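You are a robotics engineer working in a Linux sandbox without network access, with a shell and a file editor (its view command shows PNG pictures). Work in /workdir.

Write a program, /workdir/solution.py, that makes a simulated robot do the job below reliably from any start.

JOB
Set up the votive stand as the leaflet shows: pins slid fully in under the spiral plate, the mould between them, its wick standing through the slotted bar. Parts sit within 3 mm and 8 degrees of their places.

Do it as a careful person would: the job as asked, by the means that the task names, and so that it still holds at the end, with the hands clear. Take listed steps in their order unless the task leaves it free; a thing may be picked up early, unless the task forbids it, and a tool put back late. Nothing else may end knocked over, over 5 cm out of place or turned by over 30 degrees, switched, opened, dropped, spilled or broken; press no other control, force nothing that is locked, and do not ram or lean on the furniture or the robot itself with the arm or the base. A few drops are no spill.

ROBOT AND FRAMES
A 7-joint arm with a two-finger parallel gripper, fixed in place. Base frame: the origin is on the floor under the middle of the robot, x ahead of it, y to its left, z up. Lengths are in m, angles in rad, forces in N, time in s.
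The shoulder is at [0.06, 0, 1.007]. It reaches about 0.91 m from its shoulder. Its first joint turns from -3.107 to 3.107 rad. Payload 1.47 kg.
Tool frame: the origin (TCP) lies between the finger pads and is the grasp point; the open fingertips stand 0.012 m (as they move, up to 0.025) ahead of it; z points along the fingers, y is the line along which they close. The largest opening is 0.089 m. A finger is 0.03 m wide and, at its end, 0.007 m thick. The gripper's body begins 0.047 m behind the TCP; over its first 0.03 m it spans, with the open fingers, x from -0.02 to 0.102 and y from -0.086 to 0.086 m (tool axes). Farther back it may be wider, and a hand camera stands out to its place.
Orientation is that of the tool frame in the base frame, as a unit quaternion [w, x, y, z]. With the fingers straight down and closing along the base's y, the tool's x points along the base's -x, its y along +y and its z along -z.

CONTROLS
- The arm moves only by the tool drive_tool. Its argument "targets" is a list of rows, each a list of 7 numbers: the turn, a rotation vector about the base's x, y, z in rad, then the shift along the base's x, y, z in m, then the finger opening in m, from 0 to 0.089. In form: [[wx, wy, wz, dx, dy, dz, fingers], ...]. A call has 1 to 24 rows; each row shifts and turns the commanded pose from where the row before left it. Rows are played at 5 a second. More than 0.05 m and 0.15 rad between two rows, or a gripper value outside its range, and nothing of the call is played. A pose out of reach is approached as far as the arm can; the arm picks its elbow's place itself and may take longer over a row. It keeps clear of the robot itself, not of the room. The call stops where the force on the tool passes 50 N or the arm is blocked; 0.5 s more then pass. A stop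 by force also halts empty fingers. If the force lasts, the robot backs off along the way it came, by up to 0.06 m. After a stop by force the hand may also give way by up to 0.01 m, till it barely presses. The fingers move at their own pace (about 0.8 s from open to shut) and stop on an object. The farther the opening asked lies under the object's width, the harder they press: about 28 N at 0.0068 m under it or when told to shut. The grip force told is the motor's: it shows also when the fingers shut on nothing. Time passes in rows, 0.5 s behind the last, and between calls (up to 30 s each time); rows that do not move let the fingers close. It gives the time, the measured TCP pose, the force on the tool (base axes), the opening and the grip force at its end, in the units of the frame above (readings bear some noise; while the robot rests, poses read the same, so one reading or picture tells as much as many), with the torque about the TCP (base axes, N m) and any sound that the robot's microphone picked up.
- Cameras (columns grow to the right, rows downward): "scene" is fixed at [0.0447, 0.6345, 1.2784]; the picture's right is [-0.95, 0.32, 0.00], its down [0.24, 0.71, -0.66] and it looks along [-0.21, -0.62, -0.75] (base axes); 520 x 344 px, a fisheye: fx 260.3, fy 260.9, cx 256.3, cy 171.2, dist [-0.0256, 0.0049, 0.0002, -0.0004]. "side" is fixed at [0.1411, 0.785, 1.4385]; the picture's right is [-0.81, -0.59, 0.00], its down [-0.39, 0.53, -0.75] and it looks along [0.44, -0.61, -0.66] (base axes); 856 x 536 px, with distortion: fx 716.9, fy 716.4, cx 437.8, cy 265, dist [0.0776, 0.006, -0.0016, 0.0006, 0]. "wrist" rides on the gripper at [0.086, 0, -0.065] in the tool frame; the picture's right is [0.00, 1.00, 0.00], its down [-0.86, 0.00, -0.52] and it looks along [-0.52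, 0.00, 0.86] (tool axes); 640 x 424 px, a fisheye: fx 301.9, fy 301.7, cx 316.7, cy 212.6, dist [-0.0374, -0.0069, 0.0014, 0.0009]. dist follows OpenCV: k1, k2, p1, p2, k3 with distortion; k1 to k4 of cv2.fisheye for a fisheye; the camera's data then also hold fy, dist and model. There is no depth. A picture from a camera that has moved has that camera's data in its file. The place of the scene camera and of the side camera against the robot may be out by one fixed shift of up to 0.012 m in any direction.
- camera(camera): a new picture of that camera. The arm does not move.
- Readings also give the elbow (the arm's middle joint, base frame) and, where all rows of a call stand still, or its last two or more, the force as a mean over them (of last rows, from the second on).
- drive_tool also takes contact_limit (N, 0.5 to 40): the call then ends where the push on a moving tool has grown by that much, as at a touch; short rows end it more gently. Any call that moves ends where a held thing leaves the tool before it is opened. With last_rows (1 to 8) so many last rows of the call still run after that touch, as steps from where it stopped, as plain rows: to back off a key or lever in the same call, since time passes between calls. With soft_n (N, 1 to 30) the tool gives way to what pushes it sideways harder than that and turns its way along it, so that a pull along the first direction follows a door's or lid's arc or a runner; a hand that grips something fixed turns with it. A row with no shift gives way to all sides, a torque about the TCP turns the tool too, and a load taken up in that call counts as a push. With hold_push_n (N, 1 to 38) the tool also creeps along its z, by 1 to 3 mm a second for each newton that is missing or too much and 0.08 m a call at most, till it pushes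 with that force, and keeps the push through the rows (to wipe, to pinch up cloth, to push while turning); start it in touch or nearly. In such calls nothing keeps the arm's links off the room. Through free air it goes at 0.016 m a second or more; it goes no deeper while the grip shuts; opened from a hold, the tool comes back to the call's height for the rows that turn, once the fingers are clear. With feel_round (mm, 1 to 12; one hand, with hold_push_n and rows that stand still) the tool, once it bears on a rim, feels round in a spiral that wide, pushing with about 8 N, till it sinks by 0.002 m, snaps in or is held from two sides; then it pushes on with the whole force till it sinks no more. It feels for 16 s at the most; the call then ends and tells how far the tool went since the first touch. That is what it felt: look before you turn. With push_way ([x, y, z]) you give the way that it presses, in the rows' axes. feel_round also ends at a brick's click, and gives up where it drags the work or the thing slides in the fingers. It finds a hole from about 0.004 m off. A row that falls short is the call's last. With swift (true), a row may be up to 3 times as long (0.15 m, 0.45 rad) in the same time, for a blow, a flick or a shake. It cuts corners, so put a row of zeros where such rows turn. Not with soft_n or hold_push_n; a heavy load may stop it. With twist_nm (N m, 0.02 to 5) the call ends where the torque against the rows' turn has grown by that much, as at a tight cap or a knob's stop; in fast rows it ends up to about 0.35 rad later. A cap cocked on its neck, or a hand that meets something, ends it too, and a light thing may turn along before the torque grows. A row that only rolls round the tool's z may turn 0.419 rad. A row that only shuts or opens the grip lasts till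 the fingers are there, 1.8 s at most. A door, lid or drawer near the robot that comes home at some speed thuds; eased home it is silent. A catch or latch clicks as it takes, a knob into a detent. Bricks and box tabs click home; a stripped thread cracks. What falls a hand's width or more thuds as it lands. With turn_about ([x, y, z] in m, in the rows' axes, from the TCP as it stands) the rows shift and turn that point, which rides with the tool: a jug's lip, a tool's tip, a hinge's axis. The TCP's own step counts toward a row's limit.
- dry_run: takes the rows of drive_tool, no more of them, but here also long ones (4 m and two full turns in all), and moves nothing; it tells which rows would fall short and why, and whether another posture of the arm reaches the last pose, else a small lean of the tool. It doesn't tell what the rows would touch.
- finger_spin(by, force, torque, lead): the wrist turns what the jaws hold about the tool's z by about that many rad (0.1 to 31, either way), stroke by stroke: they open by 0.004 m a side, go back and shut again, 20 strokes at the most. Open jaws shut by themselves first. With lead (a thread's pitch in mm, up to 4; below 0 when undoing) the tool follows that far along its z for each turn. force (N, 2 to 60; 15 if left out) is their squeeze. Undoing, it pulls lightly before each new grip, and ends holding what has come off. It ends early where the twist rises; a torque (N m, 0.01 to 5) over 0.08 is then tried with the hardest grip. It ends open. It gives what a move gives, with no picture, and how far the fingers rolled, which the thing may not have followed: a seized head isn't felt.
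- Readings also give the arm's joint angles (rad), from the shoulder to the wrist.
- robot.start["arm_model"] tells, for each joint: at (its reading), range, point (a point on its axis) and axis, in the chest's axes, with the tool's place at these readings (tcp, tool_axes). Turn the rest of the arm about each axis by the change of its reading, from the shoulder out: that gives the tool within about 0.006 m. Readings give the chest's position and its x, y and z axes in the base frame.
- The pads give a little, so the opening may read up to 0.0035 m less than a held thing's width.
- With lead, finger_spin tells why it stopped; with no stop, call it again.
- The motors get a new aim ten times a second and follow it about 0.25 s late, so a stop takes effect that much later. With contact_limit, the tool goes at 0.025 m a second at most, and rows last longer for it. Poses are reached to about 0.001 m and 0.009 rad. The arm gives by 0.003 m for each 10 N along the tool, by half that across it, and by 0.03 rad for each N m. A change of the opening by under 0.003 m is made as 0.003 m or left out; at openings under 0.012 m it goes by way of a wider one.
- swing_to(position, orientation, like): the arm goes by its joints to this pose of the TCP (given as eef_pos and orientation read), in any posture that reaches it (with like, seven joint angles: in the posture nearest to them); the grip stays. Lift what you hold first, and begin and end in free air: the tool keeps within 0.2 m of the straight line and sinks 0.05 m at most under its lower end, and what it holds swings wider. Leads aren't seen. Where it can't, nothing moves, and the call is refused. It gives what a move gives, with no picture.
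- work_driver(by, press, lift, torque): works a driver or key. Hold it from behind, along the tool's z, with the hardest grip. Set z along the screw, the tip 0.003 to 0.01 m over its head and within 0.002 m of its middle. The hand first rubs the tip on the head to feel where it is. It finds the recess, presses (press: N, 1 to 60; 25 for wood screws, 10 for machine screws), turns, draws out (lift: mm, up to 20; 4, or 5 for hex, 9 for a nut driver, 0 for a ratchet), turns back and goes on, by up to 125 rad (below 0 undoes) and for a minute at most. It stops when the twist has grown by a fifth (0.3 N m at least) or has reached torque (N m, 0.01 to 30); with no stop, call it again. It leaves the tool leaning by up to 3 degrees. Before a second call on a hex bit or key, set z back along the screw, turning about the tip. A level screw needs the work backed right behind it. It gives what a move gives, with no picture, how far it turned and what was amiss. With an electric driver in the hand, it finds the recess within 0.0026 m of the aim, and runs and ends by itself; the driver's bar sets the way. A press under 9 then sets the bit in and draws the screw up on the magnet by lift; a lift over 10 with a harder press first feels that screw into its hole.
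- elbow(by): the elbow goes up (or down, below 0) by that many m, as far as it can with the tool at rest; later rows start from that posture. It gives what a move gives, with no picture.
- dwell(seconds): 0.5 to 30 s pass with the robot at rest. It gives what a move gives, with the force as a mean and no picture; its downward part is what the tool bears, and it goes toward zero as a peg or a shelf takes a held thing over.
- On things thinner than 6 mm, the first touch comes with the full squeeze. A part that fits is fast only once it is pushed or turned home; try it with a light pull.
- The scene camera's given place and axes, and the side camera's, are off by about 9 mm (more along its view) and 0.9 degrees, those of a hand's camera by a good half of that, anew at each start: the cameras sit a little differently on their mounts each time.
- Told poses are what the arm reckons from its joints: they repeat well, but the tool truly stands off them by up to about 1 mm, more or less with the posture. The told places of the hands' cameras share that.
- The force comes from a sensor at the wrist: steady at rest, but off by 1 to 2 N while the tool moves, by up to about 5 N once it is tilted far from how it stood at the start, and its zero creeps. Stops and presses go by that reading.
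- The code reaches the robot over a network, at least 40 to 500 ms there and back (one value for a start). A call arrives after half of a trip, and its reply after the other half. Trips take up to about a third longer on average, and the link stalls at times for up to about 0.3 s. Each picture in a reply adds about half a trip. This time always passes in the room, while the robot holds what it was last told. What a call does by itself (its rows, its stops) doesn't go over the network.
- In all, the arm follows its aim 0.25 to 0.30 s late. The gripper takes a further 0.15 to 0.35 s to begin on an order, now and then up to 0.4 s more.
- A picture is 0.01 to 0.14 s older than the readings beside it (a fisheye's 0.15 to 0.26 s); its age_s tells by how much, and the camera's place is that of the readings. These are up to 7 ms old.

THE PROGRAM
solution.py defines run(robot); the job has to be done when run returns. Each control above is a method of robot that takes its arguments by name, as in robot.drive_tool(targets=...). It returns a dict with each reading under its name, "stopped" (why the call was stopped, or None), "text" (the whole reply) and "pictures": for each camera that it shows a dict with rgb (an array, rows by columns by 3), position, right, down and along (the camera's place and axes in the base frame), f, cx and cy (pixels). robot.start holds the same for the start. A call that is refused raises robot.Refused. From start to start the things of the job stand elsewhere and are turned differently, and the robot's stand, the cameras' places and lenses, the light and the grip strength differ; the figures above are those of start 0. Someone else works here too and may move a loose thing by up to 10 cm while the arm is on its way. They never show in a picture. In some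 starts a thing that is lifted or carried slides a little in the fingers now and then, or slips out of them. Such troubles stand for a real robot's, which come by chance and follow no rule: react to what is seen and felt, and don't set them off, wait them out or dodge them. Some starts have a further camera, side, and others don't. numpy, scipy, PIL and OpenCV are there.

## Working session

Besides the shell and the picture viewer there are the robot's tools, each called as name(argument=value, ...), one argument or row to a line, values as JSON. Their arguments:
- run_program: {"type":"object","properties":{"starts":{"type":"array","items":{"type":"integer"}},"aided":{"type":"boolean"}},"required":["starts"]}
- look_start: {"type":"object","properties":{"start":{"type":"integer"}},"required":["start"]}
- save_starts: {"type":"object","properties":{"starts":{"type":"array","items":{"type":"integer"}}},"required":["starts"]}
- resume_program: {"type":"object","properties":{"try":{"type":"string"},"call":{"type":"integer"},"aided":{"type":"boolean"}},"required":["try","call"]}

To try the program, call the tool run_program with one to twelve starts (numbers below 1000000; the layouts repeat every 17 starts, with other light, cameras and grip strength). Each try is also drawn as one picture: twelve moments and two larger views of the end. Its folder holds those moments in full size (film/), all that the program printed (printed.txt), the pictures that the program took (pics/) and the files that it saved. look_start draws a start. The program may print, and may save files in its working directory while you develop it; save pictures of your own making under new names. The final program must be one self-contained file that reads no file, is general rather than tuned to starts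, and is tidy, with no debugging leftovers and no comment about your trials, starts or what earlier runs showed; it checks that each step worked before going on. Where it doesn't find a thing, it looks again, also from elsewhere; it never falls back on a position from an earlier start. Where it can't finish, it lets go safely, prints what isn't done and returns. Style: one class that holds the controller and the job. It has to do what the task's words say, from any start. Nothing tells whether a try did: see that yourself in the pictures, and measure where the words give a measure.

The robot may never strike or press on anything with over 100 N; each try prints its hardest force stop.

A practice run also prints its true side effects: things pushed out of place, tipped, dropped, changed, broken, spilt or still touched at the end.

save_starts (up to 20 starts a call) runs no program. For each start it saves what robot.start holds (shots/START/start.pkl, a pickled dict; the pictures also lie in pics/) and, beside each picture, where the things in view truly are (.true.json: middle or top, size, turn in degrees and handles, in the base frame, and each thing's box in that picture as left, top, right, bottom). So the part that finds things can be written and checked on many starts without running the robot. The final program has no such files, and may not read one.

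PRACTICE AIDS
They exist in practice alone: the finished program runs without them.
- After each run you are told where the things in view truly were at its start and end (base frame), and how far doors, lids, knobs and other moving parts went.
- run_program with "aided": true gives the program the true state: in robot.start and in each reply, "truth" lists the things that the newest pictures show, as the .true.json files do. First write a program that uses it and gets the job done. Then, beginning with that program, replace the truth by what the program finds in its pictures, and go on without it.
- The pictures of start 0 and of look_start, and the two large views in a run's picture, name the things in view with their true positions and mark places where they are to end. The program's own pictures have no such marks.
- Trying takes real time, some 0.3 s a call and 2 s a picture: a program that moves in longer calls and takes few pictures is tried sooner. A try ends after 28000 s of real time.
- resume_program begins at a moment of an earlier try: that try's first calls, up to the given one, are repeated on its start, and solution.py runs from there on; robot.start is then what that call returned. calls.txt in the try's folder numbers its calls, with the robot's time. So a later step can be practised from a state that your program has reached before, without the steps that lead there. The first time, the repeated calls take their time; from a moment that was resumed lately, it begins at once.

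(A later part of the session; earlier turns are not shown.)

View /tmp/m.png

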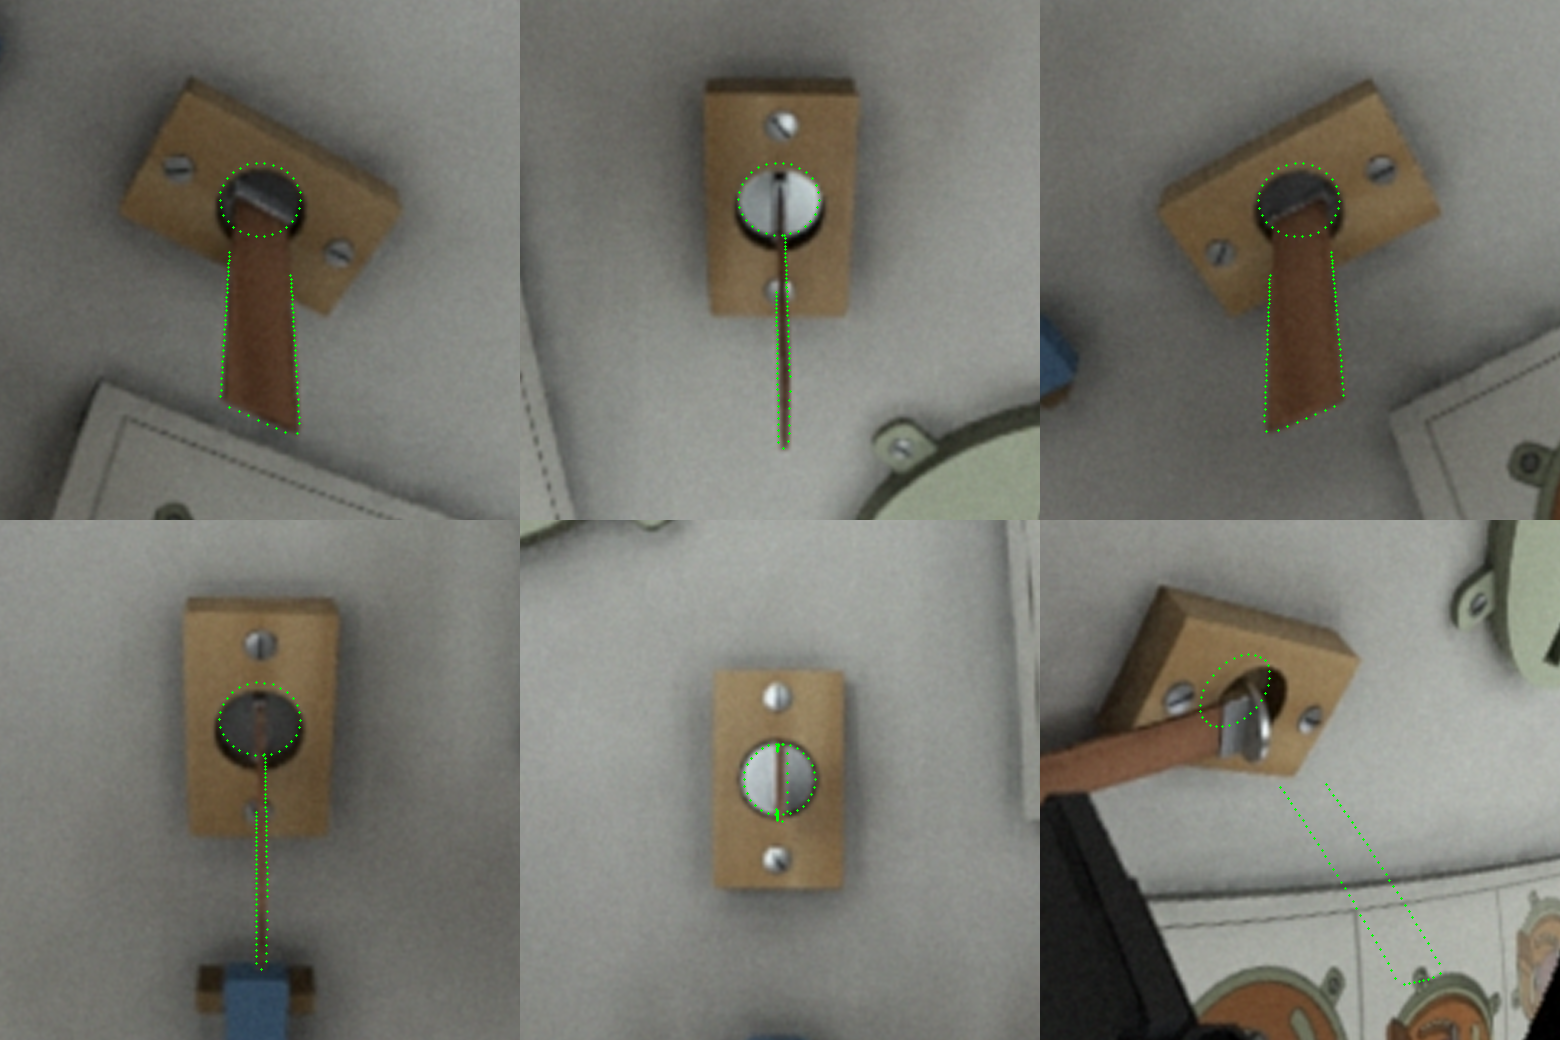

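```bash
cd /workdir; ls; ls dev runs; cat dev/build.sh; cat dev/part1.py
```

```text
dev
pics
runs
shots
solution.py
start0
dev:
build.sh
cam.py
crop.py
ctl.py
debug.py
fit0.py
layouts.py
mont.py
off.py
part1.py
part2.py
show.py

runs:
002_start0
003_start14
004_start14
005_start14
006_start14
007_start14
008_start0
008_start1
008_start2
008_start3
009_start1
009_start3
009_start4
#!/bin/sh
cd /workdir
if [ "$1" = final ]; then cat dev/part1.py dev/part2.py > solution.py; else cat dev/part1.py dev/part2.py dev/debug.py $1 > solution.py; fi
python3 -c "import solution" && echo built
"""Sets up the votive stand: pins, spiral plate, mould, wick and slotted bar.

The hand camera is calibrated on the stand's base. Every part is then found by
fitting its outline to pictures, followed in the fingers, put down by touch and
checked in its place. Lengths are in mm and angles in degrees throughout; poses
are 4 x 4 matrices, and a part's origin is the middle of its underside.
"""
import itertools
from types import SimpleNamespace

import cv2
import numpy as np
from numpy.linalg import inv, norm
from scipy.spatial.transform import Rotation

BENCH = 720.0                       # nominal bench height, measured anew at the base
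BASE_TOP, SLOT_FLOOR = 10.0, 3.0    # heights over the bench
SLOT_INNER, SLOT_OUTER, SLOT_WIDTH = 25.0, 56.0, 14.0
PIN_FOOT, PIN_HEIGHT, PIN_HOME = 13.0, 32.0, 31.5
PLATE_THICKNESS, TAB_ANGLE, TAB_RADIUS = 6.0, -15.5, 64.0
MOULD_HEIGHT, MOULD_FLOOR = 50.0, 4.0
WICK_HEIGHT = 78.0
BAR_REST = 12.0
CAMERA_SEAT = np.array([86.0, 0.0, -64.0])      # in the tool frame
CAMERA_AXIS = np.array([-0.517, 0.0, 0.856])
SHOULDER = np.array([60.0, 0.0, 1007.0])
ARM_LENGTH, WRIST_OFFSET, HAND_LENGTH = 649.0, 76.0, 247.0
TURN_STEP = 0.5                     # the arm settles in steps of 1 mm and of this angle


# ---------------------------------------------------------------- geometry

def frame(x=0.0, y=0.0, z=0.0, yaw=0.0):
    """A level pose."""
    return offset([x, y, z, 0.0, 0.0, yaw])


def offset(change):
    """The pose given by a shift and a rotation vector."""
    pose = np.eye(4)
    pose[:3, :3] = Rotation.from_rotvec(change[3:6], degrees=True).as_matrix()
    pose[:3, 3] = change[:3]
    return pose


def pitched(angle):
    """The tool pointing down, leant by an angle that raises its camera side."""
    return offset([0, 0, 0, 0, -angle, 0]) @ np.diag([1.0, -1.0, -1.0, 1.0])


def apply(pose, points):
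    return np.asarray(points, float) @ pose[:3, :3].T + pose[:3, 3]


def unit(vectors):
    return vectors / np.maximum(norm(vectors, axis=-1, keepdims=True), 1e-9)


def wrap(angle, period=360.0):
    return (angle + period / 2) % period - period / 2


def bearing(vector):
    return np.degrees(np.arctan2(vector[1], vector[0]))


def yaw_of(pose):
    return bearing(pose[:, 0])


def lean_of(pose):
    return np.degrees(np.arccos(np.clip(pose[2, 2], -1, 1)))


def apart(a, b):
    """Level distance between two poses."""
    return norm(a[:2, 3] - b[:2, 3])


def turn_between(a, b):
    """The rotation vector, in base axes, that takes pose a to pose b."""
    return Rotation.from_matrix(b[:3, :3] @ a[:3, :3].T).as_rotvec(degrees=True)


def turned(pose, turn):
    """A pose turned about its own origin by a rotation vector in base axes."""
    return offset([*pose[:3, 3], *turn]) @ frame(*-pose[:3, 3]) @ pose


def at_height(pose, z):
    return frame(z=z - pose[2, 3]) @ pose


def azimuth(pose):
    """The direction in which the arm stretches to a pose."""
    return bearing(pose[:3, 3] - SHOULDER)


def twist(tool):
    """How far the hand is turned from the arm's direction; the wrist stops short of half a turn."""
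    return wrap(yaw_of(tool) - azimuth(tool))


def in_reach(tool, margin=8.0):
    wrist = apply(tool, [0, 0, -HAND_LENGTH]) - SHOULDER
    along = wrist @ tool[:3, 2]
    stretch = np.hypot(along, norm(wrist - along * tool[:3, 2]) - WRIST_OFFSET)
    return stretch <= ARM_LENGTH - margin and abs(twist(tool)) <= 166


def route(start, goal, pace):
    """Tool poses along a straight move, on which the wrist turns within its range."""
    headings = [azimuth(pose) + twist(pose) for pose in (start, goal)]
    first, last = (inv(frame(*pose[:3, 3], heading)) @ pose for pose, heading in zip((start, goal), headings))
    lean, shift, swing = turn_between(first, last), goal[:3, 3] - start[:3, 3], headings[1] - headings[0]
    count = int(np.ceil(max(norm(shift) / pace, np.hypot(norm(lean), swing) / min(7.5, 2 + pace / 5), 1) - 1e-6))
    return [frame(*(start[:3, 3] + t * shift), headings[0] + t * swing) @ offset([0, 0, 0, *(t * lean)]) @ first
            for t in np.arange(1, count + 1) / count]


def box(low, high, yaw=0.0):
    """A box as (pose of its middle, half sizes)."""
    low, high = np.array(low, float), np.array(high, float)
    return frame(yaw=yaw) @ frame(*(low + high) / 2), np.abs(high - low) / 2


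def drum(radius, bottom, top):
    """Four boxes that enclose a cylinder."""
    side = radius * np.tan(np.pi / 8)
    return [box((-radius, -side, bottom), (radius, side, top), yaw) for yaw in (0, 45, 90, 135)]


def placed(pose, boxes):
    return [(pose @ middle, half) for middle, half in boxes]


def corners(solid):
    return apply(solid[0], solid[1] * np.array(list(itertools.product((-1, 1), repeat=3))))


def hidden(eye, points, boxes):
    """Which points are screened from the eye by one of the boxes."""
    covered = np.zeros(points.shape[:-1], bool)
    for middle, half in boxes:
        start = (eye - middle[:3, 3]) @ middle[:3, :3]
        way = (points - eye) @ middle[:3, :3] + 1e-9
        a, b = (-half - start) / way, (half - start) / way
        enter, leave = np.minimum(a, b).max(-1), np.maximum(a, b).min(-1)
        covered |= (enter < leave) & (enter < 1) & (enter > 0)
    return covered


def clearance(boxes, others):
    """The least gap between two sets of boxes, by separating axes."""
    a, b = np.array([m for m, _ in boxes])[:, None], np.array([m for m, _ in others])[None]
    half_a, half_b = np.array([h for _, h in boxes])[:, None], np.array([h for _, h in others])[None]
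    a, b = np.broadcast_arrays(a, b)
    axes_a, axes_b = a[..., :3, :3].swapaxes(-1, -2), b[..., :3, :3].swapaxes(-1, -2)
    crossed = np.cross(axes_a[..., None, :], axes_b[..., None, :, :]).reshape(*a.shape[:2], 9, 3)
    axes = np.concatenate([axes_a, axes_b, unit(crossed)], -2)
    gaps = (np.abs(axes @ (a - b)[..., :3, 3:])
            - np.abs(axes @ a[..., :3, :3]) @ half_a[..., None]
            - np.abs(axes @ b[..., :3, :3]) @ half_b[..., None])
    return np.where(norm(axes, axis=-1) > 0.5, gaps[..., 0], -np.inf).max(-1).min()


def fingertip(opening):
    """How far the fingertips stand ahead of the TCP; they swing on 55 mm links."""
    return np.sqrt(55.0 ** 2 - (opening / 2 - 9.0) ** 2) - 30.0


def finger_boxes(opening):
    tip, pad = fingertip(opening), opening / 2
    sections = ((15, 7.5, tip - 18, tip), (15, 13, tip - 40, tip - 18),
                (18, 24, tip - 75, tip - 38), (18, 42, -100, tip - 52))
    return [box((-x, side * pad, back), (x, side * (pad + y), front))
            for side in (1, -1) for x, y, back, front in sections]


def hand_boxes(opening):
    """Fingers, body, camera and the housing on the back of the gripper."""
    return finger_boxes(opening) + [
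        box((-40, -55, -250), (40, 55, -62)), box((40, -18, -110), (104, 18, -47)),
        box((-70, -35, -170), (-30, 35, -90))]


# ---------------------------------------------------------------- the parts' shapes
# An outline is (points, tangents), run so that its colour lies to the left as the eye sees it.

def circle(radius, z, count=48, middle=(0.0, 0.0), first=0.0, last=360.0):
    angles = np.radians(np.linspace(first, last, count, endpoint=False))
    return np.c_[middle[0] + radius * np.cos(angles), middle[1] + radius * np.sin(angles),
                 np.full(count, float(z))]


def rectangle(x0, x1, width, z):
    return np.array([[x0, -width / 2, z], [x1, -width / 2, z], [x1, width / 2, z], [x0, width / 2, z]])


def trace(polygon, spacing):
    """Samples along a closed polygon that keep away from its corners."""
    points, tangents = [], []
    for a, b in zip(polygon, np.roll(polygon, -1, 0)):
        count = max(1, int(norm(b - a) / spacing) - 1)
        points.append(a + (b - a) * np.arange(1, count + 1)[:, None] / (count + 1))
        tangents.append(np.tile(unit(b - a), (count, 1)))
    return np.vstack(points), np.vstack(tangents)


def silhouette(vertices, eye, spacing):
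    """The outline of a convex solid."""
    ahead = unit(vertices.mean(0) - eye)
    right = unit(np.cross(ahead, [0.31, 0.83, 0.47]))
    seen = (vertices - eye) @ np.array([right, np.cross(right, ahead), ahead]).T
    flat = (1000 * seen[:, :2] / seen[:, 2:]).astype(np.float32)
    return trace(vertices[cv2.convexHull(flat, returnPoints=False).ravel()], spacing)


def join(outlines):
    return tuple(np.vstack(column) for column in zip(*outlines))


def only(outline, keep):
    return outline[0][keep], outline[1][keep]


def spiral_slot(quarter):
    """One slot of the plate, clockwise: its middle runs from radius 32 to 46 within one radian."""
    angles = np.linspace(0, 1, 14)
    middle = (32 + 14 * angles)[:, None] * np.c_[np.cos(angles), np.sin(angles)]
    along = unit(np.gradient(middle, axis=0, edge_order=2))
    out = 4.7 * np.c_[along[:, 1], -along[:, 0]]
    heights = np.full((13, 1), PLATE_THICKNESS)
    ends = [circle(4.7, PLATE_THICKNESS, 6, middle[k], bearing(s * out[k]), bearing(s * out[k]) + 180)
            for k, s in ((-1, 1), (0, -1))]
    ring = np.vstack([np.c_[(middle + out)[:-1], heights], ends[0],
                      np.c_[(middle - out)[:0:-1], heights], ends[1]])
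    return apply(frame(yaw=90 * quarter), ring[::-1])


BASE_SLOTS = join([trace(apply(frame(yaw=yaw), rectangle(SLOT_INNER, SLOT_OUTER, SLOT_WIDTH, BASE_TOP)), 2.0)
                   for yaw in (0, 90, 180, 270)])
PLATE_FACE = join([trace(ring, 4.0) for ring in
                   [circle(58, PLATE_THICKNESS, 80), circle(12, PLATE_THICKNESS, 24)[::-1]]
                   + [spiral_slot(quarter) for quarter in range(4)]])
TAB = box((52, -5, 0), (76, 5, 26), TAB_ANGLE)
FOOT = box((-6.5, -6.5, 0), (6.5, 6.5, 6))
SHAFT = drum(4.2, 6, PIN_HEIGHT)
BLADE = box((-6.5, -0.8, 3), (6.5, 0.8, WICK_HEIGHT))
BAR = box((-45, -8, 0), (45, 8, 7))


def base_outline(eye):
    return BASE_SLOTS


def pin_outline(eye):
    foot = silhouette(corners(FOOT), eye, 1.0)
    shaft = silhouette(np.vstack([circle(4, 6, 20), circle(4, 29, 20)]), eye, 1.5)
    on_foot = hidden(eye, eye + 2 * (shaft[0] - eye), [box((-5.7, -5.7, 0), (5.7, 5.7, 6))])
    return join([only(foot, ~hidden(eye, foot[0], SHAFT)), only((shaft[0], -shaft[1]), on_foot)])


def plate_outline(eye):
    face = only(PLATE_FACE, ~hidden(eye, PLATE_FACE[0], [(TAB[0], TAB[1] + 1.5)]))
    tab = silhouette(corners(TAB), eye, 2.0)
    return join([face, only(tab, ~hidden(eye, eye + 2 * (tab[0] - eye), drum(59, -1, 6)))])


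def mould_outline(eye):
    return silhouette(np.vstack([circle(26.8, 0.5), circle(26.8, MOULD_HEIGHT - 0.5)]), eye, 3.0)


def wick_outline(eye):
    blade = silhouette(corners((BLADE[0] @ frame(z=20), BLADE[1] - [0, 0, 20])), eye, 1.5)
    return only(blade, blade[0][:, 2] > 44)


def bar_outline(eye):
    return join([silhouette(corners(BAR), eye, 2.0), trace(rectangle(-8, 8, 3, 7)[::-1], 1.5)])


# hue: the picture channel in which the part stands out; period: the turn after which it looks the
# same; pinch: the middle of the patch that the pads hold, which reaches as far as depth above and
# below it; width: between the pads; gape: the opening to approach it with; keys: what has to fit.
PARTS = {
    "base": SimpleNamespace(outline=base_outline, hue="dark", period=90,
                            solid=drum(64, 0, BASE_TOP) + drum(12, 0, 15)),
    "pin": SimpleNamespace(outline=pin_outline, hue="dark", period=90,
                           solid=[FOOT, box((-4, -4, 0), (4, 4, PIN_HEIGHT))],
                           pinch=frame(z=23), depth=9, width=8.0, gape=22.0, keys=circle(6.5, 0, 4)),
    "plate": SimpleNamespace(outline=plate_outline, hue="orange", period=360,
                             solid=drum(58, 0, PLATE_THICKNESS) + [TAB],
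                             pinch=TAB[0] @ frame(z=4.5, yaw=180), depth=8.5, width=10.0, gape=24.0,
                             keys=circle(PIN_HOME, 0, 4)),
    "mould": SimpleNamespace(outline=mould_outline, hue="pink", period=0, solid=drum(27, 0, MOULD_HEIGHT),
                             pinch=frame(z=41), depth=9, width=54.0, gape=70.0, keys=circle(8, 0, 4)),
    "wick": SimpleNamespace(outline=wick_outline, hue="orange", period=180,
                            solid=[box((-9, -9, 0), (9, 9, 3)), BLADE],
                            pinch=frame(z=69), depth=9, width=1.6, gape=16.0, keys=circle(9, 0, 4)),
    "bar": SimpleNamespace(outline=bar_outline, hue="blue", period=180, solid=[BAR],
                           pinch=frame(z=4.5), depth=3, width=16.0, gape=28.0, keys=circle(7, 0, 2)),
}


# ---------------------------------------------------------------- pictures

def make_view(picture, tool, opening, mount):
    """A picture of the hand camera, balanced on the grey bench and split into hues."""
    rgb = cv2.GaussianBlur(picture["rgb"].astype(np.float32), (0, 0), 0.6)
    sample = rgb[20:-60:4, 70:-70:4].reshape(-1, 3) + 1
    sample = sample[sample.sum(1) > np.percentile(sample.sum(1), 40)]
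    tints = sample / sample.mean(1, keepdims=True)
    grey = np.ones(3)
    for spread in (0.25, 0.12, 0.06):
        misfit = np.abs(tints - grey).max(1)
        bench = misfit <= max(spread, np.percentile(misfit, 10))
        grey = np.median(tints[bench], 0)
    red, green, blue = cv2.split(rgb / (grey * np.median(sample[bench].mean(1))).astype(np.float32))
    told = np.eye(4)
    told[:3, :3] = Rotation.from_matrix(
        np.array([picture["right"], picture["down"], picture["along"]]).T).as_matrix()
    told[:3, 3] = 1000 * np.array(picture["position"])
    return SimpleNamespace(
        hues={"dark": -(red + green + blue) / 3, "orange": red - blue, "blue": blue - red,
              "pink": red + blue - 2 * green, "green": 2 * green - red - blue},
        told=told, pose=told @ mount, tool=tool, fingers=placed(tool, finger_boxes(opening)),
        focal=np.array([picture["f"], picture["fy"]]), centre=np.array([picture["cx"], picture["cy"]]),
        lens=np.array(picture["dist"]), size=np.array(rgb.shape[1::-1]))


def project(view, points, pose=None):
    """Pixels of base-frame points in the fisheye picture."""
    pose = view.pose if pose is None else pose
    local = (points - pose[:3, 3]) @ pose[:3, :3]
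    angle = np.arctan2(norm(local[..., :2], axis=-1), local[..., 2])[..., None]
    bent = angle * np.polyval([*view.lens[3::-1], 1.0], np.minimum(angle, 1.3) ** 2)
    return unit(local[..., :2]) * bent * view.focal + view.centre


def shown(view, points, screens=()):
    """Which points lie in the picture and are covered by neither the fingers nor the screens."""
    pixels = project(view, points)
    inside = ((pixels > 5) & (pixels < view.size - [5, 28])).all(-1)
    inside &= norm(pixels - view.centre, axis=-1) < view.focal[0]
    grown = [(middle, half + 0.7) for middle, half in [*view.fingers, *screens]]
    return inside & ~hidden(view.pose[:3, 3], points, grown)


def lookup(image, pixels):
    flat = pixels.reshape(len(pixels), -1, 2).astype(np.float32)
    return cv2.remap(image, flat, None, cv2.INTER_CUBIC).reshape(pixels.shape[:-1])


def visible_outline(view, name, pose, screens):
    """The visible outline of a part in its own frame, with its pixels and their outward normals."""
    outline = PARTS[name].outline(apply(inv(pose), view.pose[:3, 3]))
    points, tangents = only(outline, shown(view, apply(pose, outline[0]), screens))
    pixels = project(view, apply(pose, points))
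    along = unit(project(view, apply(pose, points + 0.1 * tangents)) - pixels)
    return points, pixels, np.c_[-along[:, 1], along[:, 0]]


def find_edges(view, name, pose, screens, reach):
    """For each outline point the edge next to it: (points, edge pixels, normals), and how many were tried."""
    points, pixels, normals = visible_outline(view, name, pose, screens)
    if not len(points):
        return (points, pixels, normals), 0
    steps = np.arange(-reach - 1.0, reach + 1.1, 0.5)
    across = pixels[:, None] + steps[None, :, None] * normals[:, None]
    along = np.c_[normals[:, 1], -normals[:, 0]][:, None]
    profile = sum(lookup(view.hues[PARTS[name].hue], across + k * along) for k in (-1, 0, 1)) / 3
    fall = profile[:, :-2] - profile[:, 2:]
    before, peak, after = fall[:, :-2], fall[:, 1:-1], fall[:, 2:]
    worth = np.where((peak >= before) & (peak > after) & (peak > 0.015), peak, 0)
    best = np.arange(len(points)), np.argmax(worth * np.exp(-(steps[2:-2] / reach) ** 2), 1)
    bend = np.minimum(before[best] - 2 * peak[best] + after[best], -1e-6)
    shift = steps[2:-2][best[1]] + 0.25 * (before[best] - after[best]) / bend
    found = worth[best] > 0
    return (points[found], (pixels + shift[:, None] * normals)[found], normals[found]), len(points)


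def edge_errors(view, edges, pose, camera=None):
    points, pixels, normals = edges
    return ((project(view, apply(pose, points), camera) - pixels) * normals).sum(1)


def solve(errors, values, spread, scale):
    """Robust least squares on pixel errors; the values are expected near zero, within their spread."""
    values, spread = np.array(values, float), np.array(spread, float)
    free = np.flatnonzero(spread)
    for _ in range(3):
        now = errors(values)
        slopes = np.stack([(errors(values + step) - now) / 0.01
                           for step in 0.01 * np.eye(len(values))[free]], 1)
        weights = 2.0 / (1 + (now / scale) ** 2)
        values[free] -= np.linalg.solve(
            slopes.T @ (weights[:, None] * slopes) + np.diag(spread[free] ** -2),
            slopes.T @ (weights * now) + values[free] / spread[free] ** 2)
    return values


def refine(views, name, pose, spread, screens=(), axes=None, reaches=(4, 2, 1.5)):
    """Fits a part's pose to the edges in some views.

    spread tells how far it may shift along and turn about the given axes (its own by default).
    Returns the pose and the share of the outline that the pictures bear out.
    """
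    axes = pose if axes is None else axes
    local = inv(axes) @ pose
    values = np.zeros(7)

    def errors(v):
        moved = axes @ offset(v) @ local
        return np.concatenate([edge_errors(view, edges, moved) + v[6] for view, edges in zip(views, found)])

    for reach in reaches:
        found, tried = zip(*[find_edges(view, name, axes @ offset(values) @ local, screens, reach)
                             for view in views])
        values = solve(errors, values, [*spread, 0.2], reach / 3)
    return axes @ offset(values) @ local, np.sum(np.abs(errors(values)) < 0.8) / max(sum(tried), 12)


def search(views, name, poses, radius, step, screens=()):
    """The best of some poses, each tried on a level grid of shifts."""
    ticks = np.arange(-radius, radius + step / 2, step)
    shifts = np.stack(np.meshgrid(ticks, ticks, [0.0]), -1).reshape(-1, 3)
    scores, counts = np.zeros((len(poses), len(shifts))), np.zeros((len(poses), 1))
    for view in views:
        blur = max(0.7, 0.5 * step * view.focal[0] / norm(view.pose[:3, 3] - poses[0][:3, 3]))
        smooth = cv2.GaussianBlur(view.hues[PARTS[name].hue], (0, 0), blur)
        slopes = [cv2.Sobel(smooth, -1, *order) * blur / 8 for order in ((1, 0), (0, 1))]
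        for k, pose in enumerate(poses):
            points, _, normals = visible_outline(view, name, pose, screens)
            stride = len(points) // 70 + 1
            points, normals = points[::stride], normals[::stride]
            if len(points):
                pixels = project(view, apply(pose, points)[:, None] + shifts)
                fall = -sum(lookup(slopes[i], pixels) * normals[:, i:i + 1] for i in (0, 1))
                scores[k] += np.tanh(fall / 0.06).sum(0)
                counts[k] += len(points)
    scores /= np.maximum(counts, 12)
    k, s = np.unravel_index(np.argmax(scores), scores.shape)
    return frame(*shifts[s]) @ poses[k], scores[k, s]


def bench_map(view, z, screens):
    """The plane at height z seen from above in 2 mm cells: its points, its hues and what is seen of it."""
    points = np.stack(np.meshgrid(np.arange(280.0, 940, 2), np.arange(-320.0, 720, 2), [z]), -1)[:, :, 0]
    pixels = project(view, points)
    hues = {name: lookup(image, pixels) for name, image in view.hues.items()}
    return points, hues, shown(view, points, screens)


def blobs(points, mask, smallest, largest):
    """Middles and long directions of the patches whose area lies between two bounds."""
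    count, labels, stats, _ = cv2.connectedComponentsWithStats(mask.astype(np.uint8))
    for k in range(1, count):
        if smallest <= 4 * stats[k, cv2.CC_STAT_AREA] <= largest:
            (x, y), sides, angle = cv2.minAreaRect(points[labels == k][:, :2].astype(np.float32))
            yield frame(x, y, yaw=angle + (90 if sides[0] < sides[1] else 0))


def candidates(name, chart):
    """Places on a bench map where the colours suggest a part."""
    points, hues, seen = chart
    light = np.maximum(-hues["dark"], 0.15)
    if name == "pin":
        around = cv2.medianBlur(np.clip(light * 128, 0, 255).astype(np.uint8), 25) / 128
        mask = (light < 0.62 * around) & (np.abs(hues["orange"]) < 0.08) & (hues["green"] < 0.05)
        return list(blobs(points, cv2.dilate((mask & seen).astype(np.uint8), np.ones((3, 3))), 120, 1100))
    hue, level, smallest, largest = {
        "base": ("green", 0.1, 5000, 20000), "plate": ("orange", 0.5, 4000, 16000),
        "mould": ("pink", 0.25, 1200, 9000), "wick": ("orange", 0.4, 150, 5000),
        "bar": ("blue", 0.25, 500, 4000)}[name]
    mask = (hues[hue] > level * light) & (light > 0.2) & seen
    return list(blobs(points, mask, smallest, largest))


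def turn_to_tab(views, plate, screens):
    """The quarter turn of a plate at which the pictures show its tab."""
    def evidence(pose):
        spot = apply(pose @ frame(yaw=TAB_ANGLE), [[68, 0, 3], [72, 0, 3]])
        return sum(np.sum(shown(view, spot, screens) * (lookup(view.hues["orange"], project(view, spot)) - 0.08))
                   for view in views)

    return max((plate @ frame(yaw=yaw) for yaw in (0, 90, 180, 270)), key=evidence)


def locate(views, name, guess, radius, screens=()):
    """Looks for an upright part at any yaw near a guess; returns its pose and the outline's support."""
    yaws = {"mould": [0], "wick": range(0, 180, 20), "bar": range(-12, 13, 3)}.get(name, range(0, 90, 6))
    pose, _ = search(views, name, [guess @ frame(yaw=yaw) for yaw in yaws], radius, max(2, radius / 7), screens)
    if name == "plate":
        pose = turn_to_tab(views, pose, screens)
    return refine(views, name, pose, [5, 5, 0, 0, 0, 15 if PARTS[name].period else 0], screens)


def find_leaflet(views, base):
    """The leaning sheet behind the base, as a box: where its print coincides in two views."""
    prints = [cv2.GaussianBlur(v.hues["dark"], (0, 0), 1.5) - cv2.GaussianBlur(v.hues["dark"], (0, 0), 5)
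              for v in views]
    across = np.arange(-400.0, 400, 4)
    sheet = np.stack(np.meshgrid([0.0], across, np.arange(20.0, 150, 4), indexing="ij"), -1)[0]
    best = (0.0, None)
    for yaw, behind in itertools.product(range(-12, 13, 3), range(80, 220, 4)):
        pose = frame(base[0, 3] + behind, base[1, 3], base[2, 3], yaw) @ offset([0, 0, 0, 0, 30, 0])
        points = apply(pose, sheet)
        a, b = (np.tanh(lookup(image, project(view, points)) / 0.05) for image, view in zip(prints, views))
        sums = np.convolve((a * b).mean(1) - 0.02, np.ones(100) / 100, "same")
        if sums.max() > best[0]:
            best = (sums.max(), pose @ frame(y=across[np.argmax(sums)]))
    return placed(best[1], [box((-2, -218, 0), (90, 218, 300))]) if best[0] > 0.03 else []
```

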